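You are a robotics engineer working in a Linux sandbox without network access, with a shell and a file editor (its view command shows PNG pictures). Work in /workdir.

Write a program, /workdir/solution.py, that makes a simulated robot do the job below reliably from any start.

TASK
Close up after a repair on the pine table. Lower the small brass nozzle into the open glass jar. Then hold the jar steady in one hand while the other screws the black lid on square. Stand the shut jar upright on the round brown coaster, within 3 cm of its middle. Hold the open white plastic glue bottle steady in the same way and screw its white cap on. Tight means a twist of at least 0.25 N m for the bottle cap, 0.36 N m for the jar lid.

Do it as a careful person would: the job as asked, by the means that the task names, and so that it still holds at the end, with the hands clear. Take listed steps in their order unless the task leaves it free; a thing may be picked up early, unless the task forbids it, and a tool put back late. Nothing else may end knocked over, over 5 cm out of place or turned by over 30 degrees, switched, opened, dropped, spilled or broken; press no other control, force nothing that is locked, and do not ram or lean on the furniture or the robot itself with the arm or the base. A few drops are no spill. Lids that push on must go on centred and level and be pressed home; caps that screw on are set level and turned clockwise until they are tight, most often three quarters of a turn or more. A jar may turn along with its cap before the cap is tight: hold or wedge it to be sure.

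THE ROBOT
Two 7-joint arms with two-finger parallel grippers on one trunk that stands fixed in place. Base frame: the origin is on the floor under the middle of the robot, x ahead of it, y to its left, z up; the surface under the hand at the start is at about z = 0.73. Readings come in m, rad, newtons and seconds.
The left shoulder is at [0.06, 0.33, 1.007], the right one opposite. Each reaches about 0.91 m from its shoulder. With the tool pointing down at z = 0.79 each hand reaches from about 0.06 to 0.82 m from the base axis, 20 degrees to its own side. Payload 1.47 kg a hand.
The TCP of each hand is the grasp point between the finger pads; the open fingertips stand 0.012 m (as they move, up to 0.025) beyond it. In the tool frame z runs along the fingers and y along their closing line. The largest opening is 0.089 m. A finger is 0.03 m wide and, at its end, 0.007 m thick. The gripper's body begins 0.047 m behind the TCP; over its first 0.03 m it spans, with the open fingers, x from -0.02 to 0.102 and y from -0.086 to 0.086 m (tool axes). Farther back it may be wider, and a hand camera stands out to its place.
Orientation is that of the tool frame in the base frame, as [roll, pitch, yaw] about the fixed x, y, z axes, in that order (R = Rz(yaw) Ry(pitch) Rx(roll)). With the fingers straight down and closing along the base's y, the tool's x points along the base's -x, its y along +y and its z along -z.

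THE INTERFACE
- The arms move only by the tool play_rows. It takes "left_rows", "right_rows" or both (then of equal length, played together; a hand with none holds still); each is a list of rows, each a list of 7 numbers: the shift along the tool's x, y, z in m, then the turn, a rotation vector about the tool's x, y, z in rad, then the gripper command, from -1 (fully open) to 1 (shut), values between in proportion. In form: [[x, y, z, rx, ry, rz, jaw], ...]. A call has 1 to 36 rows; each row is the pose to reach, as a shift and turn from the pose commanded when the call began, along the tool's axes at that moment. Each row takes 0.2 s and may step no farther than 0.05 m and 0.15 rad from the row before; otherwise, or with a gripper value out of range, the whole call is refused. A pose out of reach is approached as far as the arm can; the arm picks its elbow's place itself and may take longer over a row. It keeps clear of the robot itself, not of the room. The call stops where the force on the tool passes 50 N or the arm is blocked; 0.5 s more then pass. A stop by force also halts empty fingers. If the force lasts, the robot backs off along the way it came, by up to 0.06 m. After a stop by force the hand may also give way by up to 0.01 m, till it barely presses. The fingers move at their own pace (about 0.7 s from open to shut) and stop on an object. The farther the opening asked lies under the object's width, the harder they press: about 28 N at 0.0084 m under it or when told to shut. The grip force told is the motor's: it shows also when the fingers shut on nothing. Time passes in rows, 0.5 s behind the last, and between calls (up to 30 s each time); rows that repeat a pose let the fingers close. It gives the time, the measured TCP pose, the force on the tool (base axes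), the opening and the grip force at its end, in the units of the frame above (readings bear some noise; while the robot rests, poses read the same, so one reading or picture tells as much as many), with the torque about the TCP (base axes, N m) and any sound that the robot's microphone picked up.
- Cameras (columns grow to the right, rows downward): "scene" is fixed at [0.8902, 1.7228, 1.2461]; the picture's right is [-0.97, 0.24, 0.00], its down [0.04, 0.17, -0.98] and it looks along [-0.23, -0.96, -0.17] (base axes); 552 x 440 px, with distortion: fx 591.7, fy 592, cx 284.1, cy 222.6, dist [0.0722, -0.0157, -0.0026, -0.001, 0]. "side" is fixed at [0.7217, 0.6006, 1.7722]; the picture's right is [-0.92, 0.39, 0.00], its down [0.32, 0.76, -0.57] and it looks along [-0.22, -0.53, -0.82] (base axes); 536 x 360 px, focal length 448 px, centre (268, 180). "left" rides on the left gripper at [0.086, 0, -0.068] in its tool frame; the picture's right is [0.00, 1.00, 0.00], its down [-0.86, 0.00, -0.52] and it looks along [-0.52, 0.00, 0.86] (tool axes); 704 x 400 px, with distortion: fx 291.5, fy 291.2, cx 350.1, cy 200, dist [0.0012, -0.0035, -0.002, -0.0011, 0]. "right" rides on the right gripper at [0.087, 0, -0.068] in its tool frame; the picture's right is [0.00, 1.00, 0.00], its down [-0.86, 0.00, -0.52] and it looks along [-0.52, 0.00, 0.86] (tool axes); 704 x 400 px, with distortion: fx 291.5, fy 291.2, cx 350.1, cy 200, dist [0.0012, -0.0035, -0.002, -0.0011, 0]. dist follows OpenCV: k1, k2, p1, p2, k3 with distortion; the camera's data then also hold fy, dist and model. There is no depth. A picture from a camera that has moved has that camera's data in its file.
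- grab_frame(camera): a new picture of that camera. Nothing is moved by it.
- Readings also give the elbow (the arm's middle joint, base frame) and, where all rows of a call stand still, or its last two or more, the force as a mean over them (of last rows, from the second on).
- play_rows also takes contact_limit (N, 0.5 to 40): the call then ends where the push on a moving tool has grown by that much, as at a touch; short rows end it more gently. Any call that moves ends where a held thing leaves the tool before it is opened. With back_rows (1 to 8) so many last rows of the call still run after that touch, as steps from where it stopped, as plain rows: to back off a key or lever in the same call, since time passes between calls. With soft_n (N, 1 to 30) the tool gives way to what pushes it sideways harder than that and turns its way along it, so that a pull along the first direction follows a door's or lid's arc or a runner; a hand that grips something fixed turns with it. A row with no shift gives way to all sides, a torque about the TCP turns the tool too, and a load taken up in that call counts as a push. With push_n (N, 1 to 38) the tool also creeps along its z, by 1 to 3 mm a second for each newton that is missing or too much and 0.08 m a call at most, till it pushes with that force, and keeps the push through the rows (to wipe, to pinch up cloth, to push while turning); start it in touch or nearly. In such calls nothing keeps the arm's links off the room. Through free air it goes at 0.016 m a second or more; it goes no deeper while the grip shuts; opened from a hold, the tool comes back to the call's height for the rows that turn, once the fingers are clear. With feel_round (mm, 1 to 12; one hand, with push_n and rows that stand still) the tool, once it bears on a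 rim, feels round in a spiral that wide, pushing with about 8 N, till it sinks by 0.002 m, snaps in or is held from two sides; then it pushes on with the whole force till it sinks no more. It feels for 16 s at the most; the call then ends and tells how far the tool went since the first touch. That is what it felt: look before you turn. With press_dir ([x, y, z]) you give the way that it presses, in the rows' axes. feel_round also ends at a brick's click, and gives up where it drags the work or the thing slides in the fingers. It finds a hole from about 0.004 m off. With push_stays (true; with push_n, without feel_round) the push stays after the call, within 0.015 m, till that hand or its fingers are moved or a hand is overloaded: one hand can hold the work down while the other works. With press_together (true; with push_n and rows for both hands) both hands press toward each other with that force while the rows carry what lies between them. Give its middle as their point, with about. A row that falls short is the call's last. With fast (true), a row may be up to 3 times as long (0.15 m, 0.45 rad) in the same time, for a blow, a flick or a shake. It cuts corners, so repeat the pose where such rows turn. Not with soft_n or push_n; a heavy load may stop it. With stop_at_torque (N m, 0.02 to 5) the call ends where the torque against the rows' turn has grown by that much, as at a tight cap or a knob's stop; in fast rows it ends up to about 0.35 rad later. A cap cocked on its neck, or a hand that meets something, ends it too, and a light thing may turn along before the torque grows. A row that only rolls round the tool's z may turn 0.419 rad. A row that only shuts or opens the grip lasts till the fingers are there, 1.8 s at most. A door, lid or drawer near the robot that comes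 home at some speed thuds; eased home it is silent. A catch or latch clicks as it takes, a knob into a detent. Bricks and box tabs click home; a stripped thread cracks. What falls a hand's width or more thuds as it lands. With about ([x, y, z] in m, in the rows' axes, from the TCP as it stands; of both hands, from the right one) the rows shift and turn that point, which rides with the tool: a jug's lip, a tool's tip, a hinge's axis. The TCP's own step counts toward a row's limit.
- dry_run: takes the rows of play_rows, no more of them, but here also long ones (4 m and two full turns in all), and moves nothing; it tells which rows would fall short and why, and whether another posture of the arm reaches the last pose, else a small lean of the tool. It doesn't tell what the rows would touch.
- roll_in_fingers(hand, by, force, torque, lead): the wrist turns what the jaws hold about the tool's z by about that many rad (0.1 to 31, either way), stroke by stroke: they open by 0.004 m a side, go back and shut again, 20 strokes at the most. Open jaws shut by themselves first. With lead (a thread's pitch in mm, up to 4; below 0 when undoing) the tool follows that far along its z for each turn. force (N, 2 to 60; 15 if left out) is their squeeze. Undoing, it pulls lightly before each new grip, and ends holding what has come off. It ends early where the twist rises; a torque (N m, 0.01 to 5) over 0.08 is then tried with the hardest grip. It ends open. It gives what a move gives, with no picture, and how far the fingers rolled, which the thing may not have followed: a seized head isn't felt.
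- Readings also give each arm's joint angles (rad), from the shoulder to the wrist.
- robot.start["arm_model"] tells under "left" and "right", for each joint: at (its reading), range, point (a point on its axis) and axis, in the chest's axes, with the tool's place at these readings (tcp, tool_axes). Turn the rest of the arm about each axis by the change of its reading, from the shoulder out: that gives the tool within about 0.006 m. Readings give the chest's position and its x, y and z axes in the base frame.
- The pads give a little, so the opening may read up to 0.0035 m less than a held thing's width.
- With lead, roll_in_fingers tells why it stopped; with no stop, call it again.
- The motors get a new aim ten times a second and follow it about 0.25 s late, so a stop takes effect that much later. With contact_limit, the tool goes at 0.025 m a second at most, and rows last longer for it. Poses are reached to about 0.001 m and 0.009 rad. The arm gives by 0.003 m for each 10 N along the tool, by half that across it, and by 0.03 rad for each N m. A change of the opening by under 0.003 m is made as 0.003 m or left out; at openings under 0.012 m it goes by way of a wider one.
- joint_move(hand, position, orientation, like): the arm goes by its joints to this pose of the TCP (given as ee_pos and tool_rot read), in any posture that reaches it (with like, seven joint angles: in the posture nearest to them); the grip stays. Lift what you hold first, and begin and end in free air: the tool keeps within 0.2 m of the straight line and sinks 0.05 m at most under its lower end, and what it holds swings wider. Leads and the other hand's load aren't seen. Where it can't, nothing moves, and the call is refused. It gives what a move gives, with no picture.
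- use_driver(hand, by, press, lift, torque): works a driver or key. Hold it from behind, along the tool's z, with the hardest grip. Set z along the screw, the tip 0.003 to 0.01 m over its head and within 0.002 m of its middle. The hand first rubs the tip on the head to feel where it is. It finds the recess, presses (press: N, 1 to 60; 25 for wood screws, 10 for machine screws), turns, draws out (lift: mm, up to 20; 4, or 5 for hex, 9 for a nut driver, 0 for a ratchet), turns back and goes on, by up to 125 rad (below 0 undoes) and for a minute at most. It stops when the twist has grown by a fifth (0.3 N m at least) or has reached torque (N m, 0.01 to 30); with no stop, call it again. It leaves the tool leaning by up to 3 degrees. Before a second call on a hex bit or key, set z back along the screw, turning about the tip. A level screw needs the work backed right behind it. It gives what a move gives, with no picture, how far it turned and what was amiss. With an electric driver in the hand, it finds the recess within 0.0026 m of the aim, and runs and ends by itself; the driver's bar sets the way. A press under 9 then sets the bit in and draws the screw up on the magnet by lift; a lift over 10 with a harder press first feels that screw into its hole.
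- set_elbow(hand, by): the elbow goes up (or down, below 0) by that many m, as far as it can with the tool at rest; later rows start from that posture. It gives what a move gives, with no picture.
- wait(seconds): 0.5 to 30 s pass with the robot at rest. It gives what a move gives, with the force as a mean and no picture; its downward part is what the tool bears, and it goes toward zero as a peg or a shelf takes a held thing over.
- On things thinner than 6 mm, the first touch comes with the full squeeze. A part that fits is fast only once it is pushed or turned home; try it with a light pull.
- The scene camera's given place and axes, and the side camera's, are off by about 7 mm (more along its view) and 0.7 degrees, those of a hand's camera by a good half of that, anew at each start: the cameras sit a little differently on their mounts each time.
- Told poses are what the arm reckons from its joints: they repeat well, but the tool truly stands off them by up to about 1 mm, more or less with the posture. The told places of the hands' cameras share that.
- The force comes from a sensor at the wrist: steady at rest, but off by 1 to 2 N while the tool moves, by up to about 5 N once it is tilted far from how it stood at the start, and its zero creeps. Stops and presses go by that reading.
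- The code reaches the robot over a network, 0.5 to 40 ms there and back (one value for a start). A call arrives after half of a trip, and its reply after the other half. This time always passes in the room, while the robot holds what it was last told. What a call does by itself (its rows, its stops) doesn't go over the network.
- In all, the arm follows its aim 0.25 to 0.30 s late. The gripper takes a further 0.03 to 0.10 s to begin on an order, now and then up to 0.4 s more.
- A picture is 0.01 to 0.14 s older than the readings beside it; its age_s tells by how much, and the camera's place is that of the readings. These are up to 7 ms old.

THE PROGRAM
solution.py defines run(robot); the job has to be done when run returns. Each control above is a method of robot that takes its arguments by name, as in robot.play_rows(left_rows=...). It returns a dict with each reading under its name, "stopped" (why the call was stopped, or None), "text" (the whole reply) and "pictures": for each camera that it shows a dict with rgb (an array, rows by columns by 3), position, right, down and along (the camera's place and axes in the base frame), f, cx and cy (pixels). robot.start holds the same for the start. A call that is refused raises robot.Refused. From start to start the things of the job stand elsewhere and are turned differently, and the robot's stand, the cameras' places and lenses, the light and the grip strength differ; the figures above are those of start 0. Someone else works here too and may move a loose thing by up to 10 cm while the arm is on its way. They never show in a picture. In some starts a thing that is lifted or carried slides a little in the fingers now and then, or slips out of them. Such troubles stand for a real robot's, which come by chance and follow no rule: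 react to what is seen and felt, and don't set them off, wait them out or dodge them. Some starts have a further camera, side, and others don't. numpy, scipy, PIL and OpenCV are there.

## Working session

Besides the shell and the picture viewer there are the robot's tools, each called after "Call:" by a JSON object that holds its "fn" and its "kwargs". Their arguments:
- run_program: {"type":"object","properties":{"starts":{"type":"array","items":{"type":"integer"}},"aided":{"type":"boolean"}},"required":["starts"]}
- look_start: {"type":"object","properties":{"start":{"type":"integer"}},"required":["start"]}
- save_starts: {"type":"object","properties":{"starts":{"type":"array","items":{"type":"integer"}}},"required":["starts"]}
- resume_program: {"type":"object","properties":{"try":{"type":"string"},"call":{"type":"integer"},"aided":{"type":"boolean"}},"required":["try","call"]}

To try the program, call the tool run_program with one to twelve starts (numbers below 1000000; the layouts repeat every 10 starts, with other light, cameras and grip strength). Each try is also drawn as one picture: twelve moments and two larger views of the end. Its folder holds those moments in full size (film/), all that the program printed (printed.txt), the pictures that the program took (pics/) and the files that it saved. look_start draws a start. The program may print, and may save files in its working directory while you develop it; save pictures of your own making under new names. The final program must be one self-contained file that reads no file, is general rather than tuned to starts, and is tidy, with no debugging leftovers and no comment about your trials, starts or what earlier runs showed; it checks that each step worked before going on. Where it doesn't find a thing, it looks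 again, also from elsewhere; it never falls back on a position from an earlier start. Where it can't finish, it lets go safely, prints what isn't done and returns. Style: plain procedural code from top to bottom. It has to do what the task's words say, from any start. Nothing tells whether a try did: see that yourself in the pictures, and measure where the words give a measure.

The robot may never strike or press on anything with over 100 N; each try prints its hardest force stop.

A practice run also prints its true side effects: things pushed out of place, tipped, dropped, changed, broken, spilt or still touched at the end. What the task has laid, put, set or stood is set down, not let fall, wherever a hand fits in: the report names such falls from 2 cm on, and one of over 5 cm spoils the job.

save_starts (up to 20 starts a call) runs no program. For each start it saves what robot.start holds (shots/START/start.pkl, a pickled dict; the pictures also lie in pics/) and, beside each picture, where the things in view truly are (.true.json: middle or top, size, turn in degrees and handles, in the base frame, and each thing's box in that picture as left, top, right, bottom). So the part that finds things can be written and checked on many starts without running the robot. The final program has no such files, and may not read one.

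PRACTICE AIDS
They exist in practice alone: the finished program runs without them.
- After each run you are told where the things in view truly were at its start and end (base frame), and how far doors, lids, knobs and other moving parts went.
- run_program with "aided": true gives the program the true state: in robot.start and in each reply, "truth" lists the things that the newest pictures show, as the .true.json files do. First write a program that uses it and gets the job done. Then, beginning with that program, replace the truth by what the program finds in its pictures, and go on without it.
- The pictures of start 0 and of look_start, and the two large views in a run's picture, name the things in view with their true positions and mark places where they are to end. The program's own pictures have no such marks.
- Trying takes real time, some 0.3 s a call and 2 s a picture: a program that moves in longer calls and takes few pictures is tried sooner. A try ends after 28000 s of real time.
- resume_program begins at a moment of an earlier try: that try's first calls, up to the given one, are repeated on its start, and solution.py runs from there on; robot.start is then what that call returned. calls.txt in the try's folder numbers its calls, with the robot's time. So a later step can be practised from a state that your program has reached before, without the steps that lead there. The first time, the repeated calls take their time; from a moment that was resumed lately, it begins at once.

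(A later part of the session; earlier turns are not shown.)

```bash
cd /workdir && cat build.sh && wc -l src/*.py && cat src/1_head.py src/2_kin.py src/3_plan.py
```

```text
#!/bin/bash
cd /workdir
case $1 in
log) cat src/[1-8]*.py dev/log.py > solution.py;;
*) cat src/[1-8]*.py > solution.py;;
esac
python -c "import ast;ast.parse(open('solution.py').read())"
   84 src/1_head.py
  170 src/2_kin.py
  168 src/3_plan.py
  141 src/4_move.py
  225 src/5_see.py
  184 src/5_talk.py
  226 src/6_handle.py
  244 src/7_task.py
   88 src/8_run.py
 1530 total
"""Close up after a repair: nozzle into the jar, lid on, jar onto the coaster, cap on the glue bottle.

One hand holds a vessel from the side while the other screws from above.
Things are found with the hand cameras, and every arm movement is first checked against a model of
the robot, the room and the things. Lengths are in m, angles in rad, places in the base frame.
"""
import math
from types import SimpleNamespace

import cv2
import numpy as np
from scipy.optimize import least_squares
from scipy.spatial.transform import Rotation

TABLE = 0.73
COASTER_TOP = 0.008
UP = np.array([0.0, 0.0, 1.0])
HANDS = ("left", "right")
OTHER = {"left": "right", "right": "left"}
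FULL_OPENING = 0.089
HEADINGS = np.radians(np.arange(0, 360, 15))

# The outline of each thing as upright cylinders: (radius, top above its foot).
SHAPES = {
    "nozzle": [(0.012, 0.013), (0.007, 0.042)],
    "lying nozzle": [(0.022, 0.022)],
    "jar": [(0.033, 0.080), (0.028, 0.101)],
    "shut jar": [(0.033, 0.080), (0.029, 0.104)],
    "lid": [(0.028, 0.015)],
    "bottle": [(0.026, 0.118), (0.019, 0.141)],
    "shut bottle": [(0.026, 0.118), (0.019, 0.145)],
    "cap": [(0.0185, 0.016)],
    "coaster": [(0.065, COASTER_TOP)],
}

# How wide each thing is where it is gripped, and how high the fingertips stay when it is taken from above.
WIDTHS = {"nozzle": 0.014, "jar": 0.066, "lid": 0.056, "bottle": 0.052, "cap": 0.037}
PINCH_HEIGHTS = {"nozzle": 0.022, "lid": 0.002, "cap": 0.002}
# For each vessel: its closure, the heights of its rim, of its thread's start and of the hands that may hold it,
# and the twist at which it is tight (N m).
VESSELS = {
    "jar": SimpleNamespace(closure="lid", rim=0.098, seat=0.089, holds=(0.059,), twist=0.36),
    "bottle": SimpleNamespace(closure="cap", rim=0.138, seat=0.129, holds=(0.062, 0.080), twist=0.25),
}

# The right arm at zero joint angles as capsules, from its shoulder: (link, one end, other end, radius).
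LINK_CAPSULES = [
    (0, (0, 0, -0.25), (0, 0, -0.10), 0.052),
    (1, (0, 0, -0.10), (0, 0, 0), 0.050),
    (1, (0, -0.015, 0), (0, 0.03, 0), 0.052),
    (2, (0, 0.03, 0), (0, 0.082, 0), 0.050),
    (2, (0, 0.082, 0), (0, 0.072, 0.09), 0.046),
    (2, (0, 0.072, 0.09), (0, 0, 0.15), 0.046),
    (2, (0, 0, 0.13), (0, 0, 0.19), 0.048),
    (3, (0, 0, 0.19), (0, 0, 0.25), 0.048),
    (3, (0, 0.01, 0.25), (0.0525, 0.025, 0.293), 0.049),
    (3, (0.0525, 0.025, 0.293), (0.0525, -0.02, 0.293), 0.049),
    (4, (0.0525, -0.02, 0.293), (0.0525, -0.08, 0.293), 0.047),
    (4, (0.0525, -0.08, 0.293), (-0.02, -0.06, 0.36), 0.044),
    (4, (-0.02, -0.06, 0.36), (-0.025, 0, 0.38), 0.044),
    (4, (-0.025, 0, 0.38), (-0.025, 0, 0.46), 0.043),
    (5, (-0.025, 0, 0.46), (-0.025, 0, 0.49), 0.042),
    (5, (-0.025, 0, 0.49), (-0.025, -0.07, 0.56), 0.030),
    (5, (-0.025, -0.072, 0.56), (-0.025, -0.068, 0.6355), 0.034),
    (6, (-0.025, -0.04, 0.6355), (-0.025, 0.022, 0.6355), 0.042),
    (6, (-0.025, 0, 0.6355), (-0.101, 0, 0.6355), 0.041),
    (6, (-0.101, 0, 0.6355), (-0.101, 0, 0.73), 0.040),
]
LINK_MARGIN = 0.008

# One half of the gripper's body, its camera and its side box as balls in the tool frame: (x, y, z, radius).
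HAND_BALLS = [
    (-0.008, 0.014, -0.062, 0.016), (-0.008, 0.039, -0.062, 0.016),
    (0.017, 0.014, -0.062, 0.016), (0.017, 0.039, -0.062, 0.016),
    (0.004, 0.010, -0.088, 0.031), (0.004, 0.026, -0.088, 0.030),
    (0.001, 0.019, -0.115, 0.035), (0.0, 0.012, -0.142, 0.039),
    (-0.049, 0.009, -0.090, 0.010), (-0.049, 0.009, -0.114, 0.010), (-0.038, 0.008, -0.093, 0.012),
    (0.094, 0.005, -0.083, 0.018), (0.070, 0.0, -0.103, 0.009), (0.052, 0.0, -0.115, 0.009),
]
GRIPPER, FINGER, LOAD = 7, 8, 9


class Setback(Exception):
    """A step did not work, and may be tried again."""


# ---------------------------------------------------------------- kinematics

def turn_z(angle):
    c, s = math.cos(angle), math.sin(angle)
    return np.array([[c, -s, 0], [s, c, 0], [0, 0, 1]])


def tool_frame(heading, lean=0.0):
    """Fingers down, with the camera on the side away from the heading, then leant toward the heading."""
    return turn_z(heading) @ Rotation.from_rotvec([0, -lean, 0]).as_matrix() @ np.diag([-1.0, 1.0, -1.0])


def side_frame(heading, dip):
    """Fingers along the heading and a little downward, with the camera on top."""
    return tool_frame(heading + math.pi, dip - math.pi / 2)


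def on_table(xy, height=0.0):
    return np.array([xy[0], xy[1], TABLE + height])


def fingertip(opening):
    """How far the fingertips stand beyond the TCP; they swing forward as they close."""
    return math.sqrt(0.055 ** 2 - (opening / 2 - 0.009) ** 2) - 0.030


def link_frames(arm, joints):
    """For each set of joint angles, how each link is turned and shifted from where it is at zero angles."""
    joints = np.atleast_2d(joints)
    turns, shifts = [np.tile(np.eye(3), (len(joints), 1, 1))], [np.zeros((len(joints), 3))]
    for axis, point, angle in zip(arm.axes, arm.points, joints.T):
        step = Rotation.from_rotvec(angle[:, None] * axis).as_matrix()
        shifts.append(shifts[-1] + (turns[-1] @ (point - step @ point)[..., None])[..., 0])
        turns.append(turns[-1] @ step)
    return np.stack(turns, 1), np.stack(shifts, 1)


def carried(turns, shifts, points):
    return (turns @ points[..., None])[..., 0] + shifts


def make_arm(start, hand):
    model, chest = start["arm_model"][hand], np.array(start["chest position"])
    axes = np.array(model["axis"]) / np.linalg.norm(model["axis"], axis=1, keepdims=True)
    told = SimpleNamespace(axes=axes, points=model["point"] + chest)
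    (turns,), (shifts,) = link_frames(told, -np.array(model["at"]))
    arm = SimpleNamespace(axes=carried(turns[:7], 0, axes), points=carried(turns[:7], shifts[:7], told.points),
                          tcp=turns[7] @ (model["tcp"] + chest) + shifts[7], limits=np.array(model["range"]).T,
                          tool=Rotation.from_matrix(turns[7] @ np.array(model["tool_axes"]).T).as_matrix())
    mirror = np.array([1, 1 if hand == "right" else -1, 1])
    balls = np.array([[*(centre * mirror + arm.points[0]), radius + LINK_MARGIN, link]
                      for link, a, b, radius in LINK_CAPSULES
                      for centre in np.linspace(a, b, int(math.dist(a, b) / 0.04) + 2)])
    arm.centres, arm.radii, arm.links = balls[:, :3], balls[:, 3], balls[:, 4].astype(int)
    return arm


def forward(arm, joints):
    """The TCP's places, the tool's frames and the Jacobians."""
    turns, shifts = link_frames(arm, joints)
    tcp = turns[:, 7] @ arm.tcp + shifts[:, 7]
    axes = carried(turns[:, :7], 0, arm.axes)
    levers = tcp[:, None] - carried(turns[:, :7], shifts[:, :7], arm.points)
    return tcp, turns[:, 7] @ arm.tool, np.concatenate([np.cross(axes, levers), axes], 2).transpose(0, 2, 1)


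def inverse(arm, places, frames, seeds, steps=30):
    """Joint angles for each pose, reached from its seed by least joint motion, and which of them are good."""
    joints = np.atleast_2d(seeds).astype(float)
    for _ in range(steps):
        tcp, tool, jacobian = forward(arm, joints)
        twist = Rotation.from_matrix(frames @ tool.transpose(0, 2, 1)).as_rotvec()
        error = np.concatenate([places - tcp, twist], 1)
        if np.abs(error).max() < 2e-5:
            break
        across = jacobian.transpose(0, 2, 1)
        change = (across @ np.linalg.solve(jacobian @ across + 1e-4 * np.eye(6), error[..., None]))[..., 0]
        change *= 0.4 / np.maximum(0.4, np.abs(change).max(1, keepdims=True))
        joints = np.clip(joints + change, *arm.limits)
    return joints, np.abs(error).max(1) < 5e-4


def follow(arm, joints, places, frames):
    """The joint angles along straight moves to the given poses, as play_rows would make them, and how far each goes well."""
    tcp, tool, _ = forward(arm, joints)
    twist = Rotation.from_matrix(frames @ tool.transpose(0, 2, 1)).as_rotvec()
    count = math.ceil(max(np.linalg.norm(places - tcp, axis=1).max() / 0.03, np.linalg.norm(twist, axis=1).max() / 0.2, 1))
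    track, good = [np.atleast_2d(joints)], [np.ones(len(tcp), bool)]
    for part in np.arange(1, count + 1) / count:
        frame = Rotation.from_rotvec(part * twist).as_matrix() @ tool
        step, reached = inverse(arm, tcp + part * (places - tcp), frame, track[-1], 6)
        good.append(good[-1] & reached & (np.abs(step - track[-1]).max(1) < 0.4))
        track.append(step)
    return np.stack(track[1:], 1), np.stack(good[1:], 1)


def strain(arm, joints):
    """A cost that grows near joint limits and near singular postures."""
    spare = np.minimum(joints - arm.limits[0], arm.limits[1] - joints).min(1)
    weakest = np.linalg.svd(forward(arm, joints)[2], compute_uv=False)[:, -1]
    return 6 * np.maximum(0, 0.4 - spare) + 30 * np.maximum(0, 0.09 - weakest) + 100 * (spare < 0.08)


# ---------------------------------------------------------------- clearance

def hand_balls(opening, load):
    """The gripper at this opening, and what it carries, in the tool frame: (x, y, z, radius, part)."""
    pad, tip = opening / 2, fingertip(opening)
    joint = np.array([0, pad + 0.012, tip - 0.044, 0.008])
    knuckle = np.array([0, 0.049 + 0.37 * opening, -0.041 - 0.27 * opening, 0.008])
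    finger = [(x, pad + 0.004, tip - 0.004, 0.004) for x in (-0.012, 0, 0.012)]
    finger += [(x, pad + 0.006, tip - back, 0.007) for x in (-0.009, 0.009) for back in (0.016, 0.030)]
    finger += [joint + (x, 0, 0, 0) for x in (-0.007, 0.007)]
    finger += [joint + part * (knuckle - joint) for part in (0.35, 0.7, 1)] + [(knuckle + (0, 0.05, -0.08, 0.008)) / 2]
    half = np.array([[*ball, GRIPPER] for ball in HAND_BALLS] + [[*ball, FINGER] for ball in finger])
    return np.concatenate([half, half * (1, -1, 1, 1, 1), load])


def robot_balls(cell, hand, joints, opening=None, load=None):
    """Centres, radii and part numbers of the balls that stand for one arm."""
    arm = cell.arms[hand]
    tool = hand_balls(cell.now[hand + "_opening"] if opening is None else opening,
                      cell.loads[hand] if load is None else load)
    turns, shifts = link_frames(arm, joints)
    links = np.concatenate([arm.links, np.full(len(tool), 7)])
    rest = np.concatenate([arm.centres, tool[:, :3] @ arm.tool.T + arm.tcp])
    return (carried(turns[:, links], shifts[:, links], rest), np.concatenate([arm.radii, tool[:, 3]]),
            np.concatenate([arm.links, tool[:, 4].astype(int)]))


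def outside(offsets):
    """The signed distance to a box, from the distances beyond each of its pairs of faces."""
    return np.linalg.norm(np.maximum(offsets, 0), axis=-1) + np.minimum(offsets.max(-1), 0)


def ball_gaps(centres, radii, others, other_radii):
    squares = ((centres ** 2).sum(-1)[..., None] + (others ** 2).sum(-1)[..., None, :]
               - 2 * centres @ np.swapaxes(others, -1, -2))
    return (np.sqrt(np.maximum(squares, 0)) - other_radii).min(-1) - radii


def clearance(cell, hand, joints, opening=None, load=None, target=None):
    """The smallest gap between the arm and anything else, for each posture.

    With a target, that thing is left out, and the fingers and the load may come down to the table.
    """
    centres, radii, parts = robot_balls(cell, hand, joints, opening, load)
    partner = robot_balls(cell, OTHER[hand], joints_of(cell, OTHER[hand]))
    gaps = np.where(parts > 1, centres[..., 2] - TABLE, 1.0)
    if target:
        gaps = gaps + 0.05 * (parts >= FINGER)
    for middle, axes, half in cell.room.boxes:
        gaps = np.minimum(gaps, np.where(parts > 1, outside(np.abs((centres - middle) @ axes) - half), 1.0))
    for name, thing in cell.things.items():
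        if name != target:
            across = np.linalg.norm(centres[..., :2] - thing.foot[:2], axis=-1)
            for radius, top in SHAPES[thing.kind]:
                gaps = np.minimum(gaps, outside(np.stack([across - radius, centres[..., 2] - thing.foot[2] - top], -1)))
    gaps = (gaps - radii).min(1)
    for outer, inner in ((parts >= GRIPPER, parts <= 4), ((parts == 5) | (parts == 6), parts <= 2)):
        own = ball_gaps(centres[:, outer], radii[outer], centres[:, inner], radii[inner])
        gaps = np.minimum(gaps, own.min(1) + LINK_MARGIN)
    mine, theirs = (parts < LOAD if target else parts >= 0), (partner[2] < LOAD if target else partner[2] >= 0)
    return np.minimum(gaps, ball_gaps(centres[:, mine], radii[mine], partner[0][0, theirs], partner[1][theirs]).min(1))


def joints_of(cell, hand):
    return np.array(cell.now[hand + "_joint angles"])


# ---------------------------------------------------------------- planning

LEVERS = np.array([0.7, 0.7, 0.5, 0.55, 0.27, 0.27, 0.11])
WORK_GAP = 0.003
TRAVEL_GAP = 0.02
TRAVEL_HEIGHT = 0.15
NO_LOAD = np.zeros((0, 5))


def postures(cell, hand, poses, approach=(), like=None, tries=600, **scene):
    """Clear postures for the given poses (place, frame, cost), the best first; those like the given one are favoured.

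    The approach lists straight steps back from the pose, each as (against the fingers' direction, upward).
    Each option holds the places and the joint angles at the pose and after each of these steps.
    """
    arm, like = cell.arms[hand], joints_of(cell, hand) if like is None else like
    places, frames, costs = (np.array(column) for column in zip(*poses))
    index = np.arange(max(tries, 5 * len(poses))) % len(poses)
    seeds = np.where(cell.random.random((len(index), 1)) < 0.3, like + cell.random.normal(0, 0.6, (len(index), 7)),
                     0.8 * cell.random.uniform(*arm.limits, (len(index), 7)))
    seeds[:len(poses)] = like
    joints, good = inverse(arm, places[index], frames[index], np.clip(seeds, *arm.limits))
    good &= strain(arm, joints) < 50
    if not good.any():
        return []
    joints, index = joints[good, None], index[good]
    stops, gaps = places[index, None], clearance(cell, hand, joints[:, 0], **scene)
    for back, rise in approach:
        if gaps.max() <= WORK_GAP:
            return []
        joints, index, stops, gaps = (column[gaps > WORK_GAP] for column in (joints, index, stops, gaps))
        goal = stops[:, -1] - back * frames[index, :, 2] * (1, 1, 0) + rise * UP
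        track, good = follow(arm, joints[:, -1], goal, frames[index])
        gaps = np.minimum(gaps, clearance(cell, hand, track.reshape(-1, 7), **scene).reshape(len(track), -1).min(1))
        gaps[~good[:, -1] | (strain(arm, track[:, -1]) > 50)] = 0
        joints, stops = np.concatenate([joints, track[:, -1:]], 1), np.concatenate([stops, goal[:, None]], 1)
    total = (costs[index] + (strain(arm, joints[:, 0]) + strain(arm, joints[:, -1])) / 2
             + 150 * np.maximum(0, 0.018 - gaps) + swing(joints[:, -1], like) / 2)
    options = []
    for k in np.argsort(total):
        if gaps[k] > WORK_GAP and all(o.index != index[k] or swing(o.joints[0], joints[k, 0]) > 0.3 for o in options):
            options.append(SimpleNamespace(hand=hand, index=index[k], frame=frames[index[k]], stops=stops[k],
                                           joints=joints[k], cost=total[k]))
    return options


def swing(a, b):
    """How far two postures lie apart."""
    return np.linalg.norm((a - b) * LEVERS ** 0.5, axis=-1)


def at_ease(cell, hand):
    """The arm's posture at the start, with the wrist rolled as it is now."""
    return np.append(cell.robot.start[hand + "_joint angles"][:6], joints_of(cell, hand)[6])


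def without(cell, name):
    """The cell as it would be with a thing taken off the table."""
    return SimpleNamespace(**{**vars(cell), "things": {key: thing for key, thing in cell.things.items() if key != name}})


def as_if(cell, hand, joints, opening):
    """The cell as it would be with an arm in another posture."""
    return SimpleNamespace(**{**vars(cell), "now": {**cell.now, hand + "_joint angles": joints, hand + "_opening": opening}})


def footing(cell, places):
    """How far inside the table's edges, and away from the laptop and the lamp's corner, these places lie."""
    inside, *beside = (outside(np.abs((places - middle) @ axes)[..., :2] - half[:2])
                       for middle, axes, half in (cell.room.table, cell.room.laptop, cell.room.corner))
    return np.minimum(-inside, np.minimum(*beside))


def between(a, b, step=0.02):
    """Postures from a to b, so close that no part of the arm moves farther than the step between two."""
    return np.linspace(a, b, math.ceil(np.abs(b - a) @ LEVERS / step) + 2)


def free_route(cell, hand, goal, rounds):
    """Postures to pass on a way through free air, well above the things; None where none is found."""
    arm, start = cell.arms[hand], joints_of(cell, hand)

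    def measure(joints):
        centres, radii, parts = robot_balls(cell, hand, joints)
        height = (centres[..., 2] - radii)[:, parts > 2].min(1) - TABLE
        return np.stack([clearance(cell, hand, joints) - TRAVEL_GAP, (height - TRAVEL_HEIGHT) / 4], 1)

    ends = np.array([start, goal])
    slack = np.minimum(measure(ends), 0) - 0.002

    def clear(a, b):
        path = between(a, b)
        away = np.abs(path[:, None] - ends) @ LEVERS
        needed = np.minimum((slack + 0.01 * np.maximum(0, away - 0.3)[..., None]).min(1), 0)
        return all((measure(path[part]) >= needed[part]).all() for part in (slice(None, None, 6), slice(None)))

    def branch(tree, k):
        return [tree[k][0]] + (branch(tree, tree[k][1]) if k else [])

    route, trees = [start, goal] if clear(start, goal) else None, ([(start, 0)], [(goal, 0)])
    for count in range(0 if route else rounds):
        mine, theirs = trees[count % 2], trees[1 - count % 2]
        aim = np.clip(start + cell.random.random() * (goal - start) + cell.random.normal(0, 0.3 + count / rounds, 7),
                      arm.limits[0] + 0.1, arm.limits[1] - 0.1)
        near = int(np.argmin([np.abs(node - aim) @ LEVERS for node, _ in mine]))
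        aim = mine[near][0] + (aim - mine[near][0]) * min(1, 0.7 / (np.abs(aim - mine[near][0]) @ LEVERS))
        if clear(mine[near][0], aim):
            mine.append((aim, near))
            far = int(np.argmin([np.abs(node - aim) @ LEVERS for node, _ in theirs]))
            if clear(aim, theirs[far][0]):
                route = branch(mine, len(mine) - 1)[::-1] + branch(theirs, far)
                route = route[::-1] if count % 2 else route
                break
    if route is None:
        return None
    short = [0]
    while short[-1] < len(route) - 1:
        short.append(next((k for k in range(len(route) - 1, short[-1] + 1, -1) if clear(route[short[-1]], route[k])),
                          short[-1] + 1))
    return [stop for a, b in zip(short, short[1:]) for stop in split_swing(arm, route[a], route[b])]


def split_swing(arm, a, b):
    """Cuts a joint move into pieces whose tool paths joint_move accepts."""
    tcp = forward(arm, np.linspace(a, b, 15))[0]
    swing = np.linalg.norm(tcp - np.linspace(tcp[0], tcp[-1], 15), axis=1).max()
    if swing < 0.12 and tcp[:, 2].min() > min(tcp[0, 2], tcp[-1, 2]) - 0.03:
        return [b]
    return split_swing(arm, a, (a + b) / 2) + split_swing(arm, (a + b) / 2, b)


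def carry_route(cell, hand, start, goal, load, opening, rounds):
    """Postures that carry a load over the bare table without tipping it more than need be; None where none is found."""
    arm, middle = cell.arms[hand], load[:, :3].mean(0)
    tcp, tool, _ = forward(arm, np.array([start, goal]))
    first, last = tcp + tool @ middle
    upward = tool.transpose(0, 2, 1) @ UP
    corners = (first + last) / 2 + np.linspace(0, 0.2, 400)[:, None] * cell.random.normal(0, 1, (400, 3))
    height = max(first[2], last[2])
    corners[:, 2] = np.clip(corners[:, 2], height, height + 0.1 * (height > TABLE + 0.13))
    ways = np.concatenate([np.linspace(first, corners, 15, axis=1), np.linspace(corners, last, 15, axis=1)], 1)
    lengths = np.linalg.norm(np.diff(ways, axis=1), axis=2).sum(1)
    ranked = corners[np.argsort(lengths + 30 * np.maximum(0, 0.06 - footing(cell, ways)).mean(1))]
    for count in range(rounds):
        corner = ranked[cell.random.integers(1 + 3 * count)]
        legs = np.array([math.dist(first, corner), math.dist(corner, last)]) + 1e-6
        pieces = math.ceil(max(legs.sum() / 0.1, np.abs(goal - start).max() / 0.4, 1))
        part = np.linspace(0, 1, pieces + 1)[:, None]
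        places = np.hstack([np.interp(part, [0, legs[0] / legs.sum(), 1], axis) for axis in zip(first, corner, last)])
        seeds = start + part * (goal - start) + np.sin(math.pi * part) * cell.random.normal(0, 0.06 * min(count, 6), 7)
        frames = forward(arm, seeds)[1]
        tipped = carried(frames, 0, upward[0] + part * (upward[1] - upward[0]))
        axes = np.cross(tipped, UP)
        sines = np.linalg.norm(axes, axis=1, keepdims=True) + 1e-9
        frames = Rotation.from_rotvec(axes / sines * np.arctan2(sines, tipped[:, 2:])).as_matrix() @ frames
        stops, good = inverse(arm, places - frames @ middle, frames, np.clip(seeds, *arm.limits), 12)
        if not good.all() or np.abs(np.diff(stops, axis=0)).max() > 0.7 or strain(arm, stops[1:]).max() > 50:
            continue
        path = np.concatenate([between(a, b) for a, b in zip(stops, stops[1:])])
        tcp, tool, _ = forward(arm, path)
        gaps = clearance(cell, hand, path, load=load, opening=opening)
        tilts = np.arccos(np.clip(tool @ upward[0] @ UP, -1, 1))
        sag = min(first[2], last[2]) - (tcp + tool @ middle)[:, 2].min()
        if tilts.max() < tilts[-1] + 0.1 and sag < 0.01 and gaps.min() > min(0.012, gaps[0], gaps[-1]) - 0.002:
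            return list(stops[1:])
    return None
```

```bash
cd /workdir && cat src/4_move.py src/5_talk.py
```

```text
# ---------------------------------------------------------------- moving

def note(cell, reply):
    cell.now.update(reply)
    return reply


def pose_of(cell, hand):
    return np.array(cell.now[hand + "_ee_pos"]), Rotation.from_euler("xyz", cell.now[hand + "_tool_rot"]).as_matrix()


def check_load(cell, hand):
    name = cell.held[hand]
    if name and (cell.now[hand + "_opening"] < WIDTHS[name] / 2 or "left the tool" in (cell.now["stopped"] or "")):
        cell.held[hand], cell.loads[hand] = None, NO_LOAD
        raise Setback(f"the {name} slipped out of the {hand} hand")


def play(cell, hand, steps, **options):
    """Plays rows (shift and turn in the tool's axes) with the grip as it is."""
    jaw = float(np.clip(1 - 2 * cell.grips[hand] / FULL_OPENING, -1, 1))
    rows = [[*map(float, step), jaw] for step in steps]
    reply = note(cell, cell.robot.play_rows(**{hand + "_rows": rows}, **options))
    check_load(cell, hand)
    return reply


def set_grip(cell, hand, opening):
    """Asks for an opening, waits for the fingers and returns the opening that they have."""
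    cell.grips[hand] = opening
    for _ in range(3):
        reply = play(cell, hand, np.zeros((3, 6)))
        over = reply[hand + "_opening"] - opening
        if not reply["stopped"] and (abs(over) < 0.002 or (over > 0 and reply[hand + "_gripper_force"] > 15)):
            break
    return reply[hand + "_opening"]


def slide(cell, hand, place, frame=None, step=0.025, **options):
    """Moves the tool straight to a pose; returns why it was stopped, or None."""
    here, tool = pose_of(cell, hand)
    twist = np.zeros(3) if frame is None else Rotation.from_matrix(tool.T @ frame).as_rotvec()
    change = np.concatenate([tool.T @ (place - here), twist])
    count = min(36, math.ceil(max(np.linalg.norm(change[:3]) / step, np.linalg.norm(twist) / 0.12, 1)))
    return play(cell, hand, np.arange(1, count + 1)[:, None] / count * change, **options)["stopped"]


def slide_to(cell, hand, place, frame=None, **options):
    """A straight move that has to arrive."""
    stopped = slide(cell, hand, place, frame, **options)
    short = math.dist(pose_of(cell, hand)[0], place)
    if stopped or short > 0.004:
        raise Setback(f"the {hand} hand stayed {short:.3f} m short of its aim ({stopped or 'no stop was told'})")


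def settle(cell, hand, place, frame):
    """Takes out what is left of the pose's error."""
    for _ in range(3):
        here, tool = pose_of(cell, hand)
        if math.dist(here, place) < 0.0004 and Rotation.from_matrix(tool.T @ frame).magnitude() < 0.005:
            return
        slide_to(cell, hand, place, frame)


def touch_down(cell, hand, place, frame, beyond=0.0):
    """Goes down to a place, or so far beyond, unless the tool touches first; returns how far above the place it ends."""
    above = pose_of(cell, hand)[0][2] - place[2]
    for _ in range(4):
        before = above
        stopped = above > 0.015 and slide(cell, hand, place + 0.01 * UP, frame, step=0.005, contact_limit=5)
        stopped = stopped or slide(cell, hand, place - beyond * UP, frame, step=0.002, contact_limit=4)
        above = pose_of(cell, hand)[0][2] - place[2]
        if not stopped or above < 0.002 or before - above < 0.0015:
            break
    return above


def lift_clear(cell, hand):
    """Takes a low hand straight up, or up and toward its shoulder where that leaves more room."""
    arm, (here, tool) = cell.arms[hand], pose_of(cell, hand)
    if here[2] < TABLE + 0.135 or clearance(cell, hand, joints_of(cell, hand))[0] < 0:
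        inward = (arm.points[0] - here) * (1, 1, 0) / np.linalg.norm((arm.points[0] - here)[:2])
        goals = on_table(here, max(0.19, here[2] - TABLE + 0.03)) + np.array([0, 0.02, -0.02, 0.05])[:, None] * inward
        track, good = follow(arm, np.tile(joints_of(cell, hand), (4, 1)), goals, np.tile(tool, (4, 1, 1)))
        gaps = clearance(cell, hand, track.reshape(-1, 7)).reshape(4, -1)
        slide(cell, hand, goals[np.argmax(np.minimum(gaps, 0.003).mean(1) + good[:, -1] - 1e-4 * np.arange(4))],
              contact_limit=15)


def pass_through(cell, hand, route):
    """Goes through the postures; False where the robot refuses one or takes another in its place."""
    for count, joints in enumerate(route, 1):
        (tcp,), (tool,), _ = forward(cell.arms[hand], joints)
        try:
            reply = note(cell, cell.robot.joint_move(hand=hand, position=tcp.tolist(), like=joints.tolist(),
                                                     orientation=Rotation.from_matrix(tool).as_euler("xyz").tolist()))
        except cell.robot.Refused:
            return False
        check_load(cell, hand)
        if reply["stopped"]:
            raise Setback(f"the {hand} arm was stopped on its way ({reply['stopped']})")
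        if np.abs(joints_of(cell, hand) - joints).max() > 0.25:
            planned, taken = robot_balls(cell, hand, np.array([joints, joints_of(cell, hand)]))[0]
            if count < len(route) or np.abs(planned - taken).max() > 0.04:
                return False
    return True


def travel(cell, options, detour=True):
    """Goes to the outer end of the best option that has a route, if need be by way of parking; returns that option."""
    if not options:
        raise Setback("no clear posture was found")
    hand = options[0].hand
    if not cell.held[hand]:
        lift_clear(cell, hand)
    for rounds, count in ((0, 1), (40, 4), (250, 3)):
        for option in options[:count]:
            if cell.held[hand]:
                route = carry_route(cell, hand, joints_of(cell, hand), option.joints[-1], cell.loads[hand],
                                    cell.now[hand + "_opening"], 12 + rounds // 8)
            else:
                route = free_route(cell, hand, option.joints[-1], rounds)
            if route and pass_through(cell, hand, route):
                return option
    if cell.held[hand] or not detour:
        raise Setback(f"no clear way was found for the {hand} arm")
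    park(cell, hand)
    return travel(cell, options, detour=False)


def park(cell, hand):
    """Takes the hand out of the other's way, up on its own side."""
    side = 1 if hand == "left" else -1
    if cell.parked[hand] is not None and np.abs(cell.parked[hand] - joints_of(cell, hand)).max() < 0.02:
        return
    poses = [(on_table((x, side * y), 0.31), tool_frame(heading), 8 * (0.45 - y) + 5 * (x - 0.3))
             for x in (0.3, 0.38) for y in (0.45, 0.38, 0.31, 0.24) for heading in HEADINGS[::3]]
    travel(cell, postures(cell, hand, poses, like=at_ease(cell, hand), tries=300), detour=False)
    cell.parked[hand] = joints_of(cell, hand)


# ---------------------------------------------------------------- looking

# Places from the table's middle to look down on, with the hand and the heading that suit them.
SURVEY = [("left", (-0.17, 0.2), 0), ("right", (0.12, -0.27), 180), ("right", (-0.17, -0.2), 0),
          ("left", (0.02, 0.28), 180), ("right", (-0.12, -0.05), 90), ("left", (-0.2, 0.05), -90),
          ("right", (-0.05, -0.3), -90), ("left", (-0.22, 0.3), 90)]


def make_room_model(table, edges, laptop, sides):
    """All that the arms keep away from, as boxes (middle, axes, half sizes), from where the table and the laptop are."""
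    room = SimpleNamespace(table=(table, edges, TABLE_HALF), laptop=(laptop, sides, LAPTOP_HALF + (0.002, 0.002, 0.011)),
                           corner=(table + edges @ (0.34, 0.36, 0), edges, np.array([0.2, 0.25, 0])),
                           screen=(laptop + sides @ (0.157, 0, 0.135), sides @ Rotation.from_rotvec([0, 0.23, 0]).as_matrix(),
                                   np.array([0.008, 0.185, 0.135])))
    wall = (table + edges @ (0, -0.964, 0), edges, np.array([2, 0.5, 2]))
    back = (table + edges @ (0.8, 0, 0), edges, np.array([0.5, 2, 2]))
    lamp = (table + edges @ (0.405, 0.43, 0), edges, np.array([0.2, 0.25, 0.45]))
    platform = (np.array([-0.04, 0, 0.64]), np.eye(3), np.array([0.2, 0.45, 0.1]))
    mast = (np.array([-0.06, 0, 1.2]), np.eye(3), np.array([0.12, 0.09, 0.6]))
    room.boxes = [room.laptop, room.screen, wall, back, lamp, platform, mast]
    return room


def find_room(cell, views):
    views = [uncluttered(view, "table") for view in views]
    table, laptop = (sharpen(views, next(best_places(views, kind, on_table((0.6, 0)), 0.24, 0.012, TURNS[kind], 0.015)), 0.012)
                     for kind in ("table", "laptop"))
    cell.room = make_room_model(table.foot, turn_z(table.turn), laptop.foot, turn_z(laptop.turn))


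def make_eye(cell, hand):
    picture, (here, tool) = cell.now["pictures"][hand], pose_of(cell, hand)
    return SimpleNamespace(place=(picture["position"] - here) @ tool, view=picture["along"] @ tool, error=np.zeros(6))


def take_aim(cell, hand, spot, distance, heading, lean):
    """Takes the hand's camera to this far from a spot, as nearly at the heading and the lean as may be."""
    eye = cell.eyes[hand]
    frames = [(tool_frame(heading + turn, lean + tilt), 2.5 * abs(turn) + 4 * tilt)
              for turn in HEADINGS[::2] - math.pi for tilt in (0, 0.27, 0.54) if lean + tilt < 0.1]
    poses = [(spot - frame @ (eye.place + distance * eye.view), frame, cost) for frame, cost in frames]
    options = postures(cell, hand, poses, like=at_ease(cell, hand), tries=300)
    if (not options or options[0].cost > 4) and cell.grips[OTHER[hand]] > 0:
        park(cell, OTHER[hand])
        options = postures(cell, hand, poses, like=at_ease(cell, hand), tries=300)
    travel(cell, options)


def is_sure(found, margin=0.0):
    return found.share > 0.5 and found.score > (0.4 if "nozzle" in found.kind else 0.5) + margin


def kinds_of(cell):
    """The things that may stand about by now, the most distinct first, each with the ways it may look."""
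    kinds = {name: [name] for name in ("lid", "jar", "bottle", "coaster", "cap")}
    if "jar" not in cell.shut:
        kinds["nozzle"] = ["nozzle", "lying nozzle"]
    for name in cell.shut:
        kinds[name] = ["shut " + name]
        del kinds[VESSELS[name].closure]
    return kinds


def sort_out(cell, views):
    """Finds the things anew in views of the whole table."""
    cell.things = {}
    for name, kinds in kinds_of(cell).items():
        found = find(cell, views, kinds, cell.room.table[0], 0.45)
        if is_sure(found):
            cell.things[name] = found
    jar, coaster = cell.things.get("jar"), cell.things.get("coaster")
    if jar and coaster and math.dist(jar.foot, coaster.foot) < 0.055:
        cell.things["jar"] = find(cell, views, [jar.kind], jar.foot + COASTER_TOP * UP, 0.016)


def survey(cell):
    """Looks over the table for all loose things, and from further places where some are missing."""
    views = []
    for hand in HANDS:
        if cell.grips[hand] < FULL_OPENING:
            set_grip(cell, hand, FULL_OPENING)
    for hand, spot, heading in SURVEY:
        middle, axes, _ = cell.room.table
        take_aim(cell, hand, middle + axes[:, :2] @ spot, 0.42, math.radians(heading), -0.54)
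        views.append(take_view(cell, hand))
        if len(views) == 3 and not cell.calibrated:
            find_room(cell, cell.first_views + views)
        if len(views) >= 3:
            sort_out(cell, views)
            if set(kinds_of(cell)) <= set(cell.things) | cell.done or not open_steps(cell):
                break
    for hand in HANDS:
        if hand not in cell.calibrated and "jar" in cell.things:
            calibrate(cell, hand, [view for view in views if view.camera == hand])


def look_into_jar(cell):
    """Whether the nozzle shows on the jar's bottom, seen down through its mouth."""
    jar = cell.things["jar"]
    hand = hands_for(jar.foot)[0]
    take_aim(cell, hand, jar.foot + VESSELS["jar"].rim * UP, 0.2, 0.0, -0.54)
    view = take_view(cell, hand)
    columns, rows, _ = pixels(view, jar.foot + rings(*[(radius, 0.02) for radius in np.linspace(0.002, 0.026, 9)]))
    navy = cv2.remap(view.planes[NAVY], np.float32([columns]), np.float32([rows]), cv2.INTER_LINEAR)
    return (navy > 0.05).sum() >= 3


def look_at(cell, hand, name):
    """Measures a thing with the hand's camera and notes others that have moved; returns the view if it shows the thing."""
    view, shown = take_view(cell, hand), False
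    for key, thing in cell.things.items():
        found = find(cell, [view], [thing.kind], thing.foot, 0.016)
        if not is_sure(found, 0.05):
            elsewhere = find(cell, [view], [thing.kind], thing.foot, 0.12)
            if elsewhere.score > found.score + 0.1 and is_sure(elsewhere, 0.0 if key == name else 0.1):
                found = elsewhere
        if is_sure(found, -0.15) if key == name else is_sure(found, 0.1) and math.dist(found.foot, thing.foot) > 0.02:
            cell.things[key], shown = found, shown or key == name
    return view if shown else None


def look_around(cell, hand, name):
    """Looks for a thing from higher up and from several sides."""
    for heading in HEADINGS[::8]:
        take_aim(cell, hand, cell.things[name].foot, 0.38, heading, 0.0)
        if look_at(cell, hand, name):
            return
    raise Setback(f"the {name} is no longer to be seen")


def circle_views(cell, hand, name):
    """Close views of a thing from three sides, begun anew where it moves in between."""
    views, heading = [], math.atan2(*-pose_of(cell, hand)[1][1::-1, 0])
    for _ in range(9):
        thing = cell.things[name]
        take_aim(cell, hand, thing.foot + level_of(thing.kind) * UP, 0.2, heading + 2.1 * len(views), 0.0)
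        view = look_at(cell, hand, name)
        if not view:
            look_around(cell, hand, name)
        views = views + [view] if view and math.dist(cell.things[name].foot, thing.foot) < 0.025 else []
        if len(views) == 3:
            return views
    raise Setback(f"the {name} could not be seen from all sides")


def forward_error(view, found):
    """How much farther along its view a camera sits than told, going by how large a thing looks."""
    errors, view, scores = np.linspace(-0.02, 0.02, 21), uncluttered(view, found.kind), []
    for error in errors:
        aim(view, error * np.eye(6)[2])
        scores.append(next(best_places([view], found.kind, found.foot, 0.007, 0.0005, [0], 0.0012)).score)
    return np.average(errors, weights=np.maximum(0, np.array(scores) - max(scores) + 0.1))


def calibrate(cell, hand, far_views):
    """Finds how the hand's camera sits on its mount, as what makes its views agree on where the things are."""
    views = circle_views(cell, hand, "jar") + far_views
    ahead = np.median([forward_error(view, cell.things["jar"]) for view in views[:3]])
    guess = np.concatenate([ahead * np.eye(6)[2]] + [thing.foot[:2] for thing in cell.things.values()])
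    doubts = np.repeat([0.0025, 0.005, 0.05], [3, 3, len(guess) - 6])
    sightings = []
    for count, view in enumerate(views):
        aim(view, guess[:6])
        for k, (name, thing) in enumerate(cell.things.items()):
            found = find(cell, [view], [thing.kind], thing.foot, 0.02)
            point = found.foot + level_of(found.kind) * UP
            if is_sure(found, 0.05) and found.share > 0.85 and name != "coaster":
                spread = 0.0015 if name == "jar" and count < 3 else 0.005
                sightings.append((view, k, point[2], np.array(pixels(view, point)[:2]), spread * view.focal[0]))

    def misfits(unknowns):
        places = unknowns[6:].reshape(-1, 2)
        for view in views:
            aim(view, unknowns[:6])
        return np.concatenate([(unknowns - guess) / doubts] + [
            (pixels(view, np.append(places[k], level))[:2] - seen) / spread for view, k, level, seen, spread in sightings])

    fit = least_squares(misfits, guess, loss="soft_l1", x_scale=0.001)
    cell.eyes[hand].error = fit.x[:6]
    for thing, place in zip(cell.things.values(), fit.x[6:].reshape(-1, 2)):
        thing.foot = np.append(place, thing.foot[2])
    cell.calibrated.append(hand)
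```

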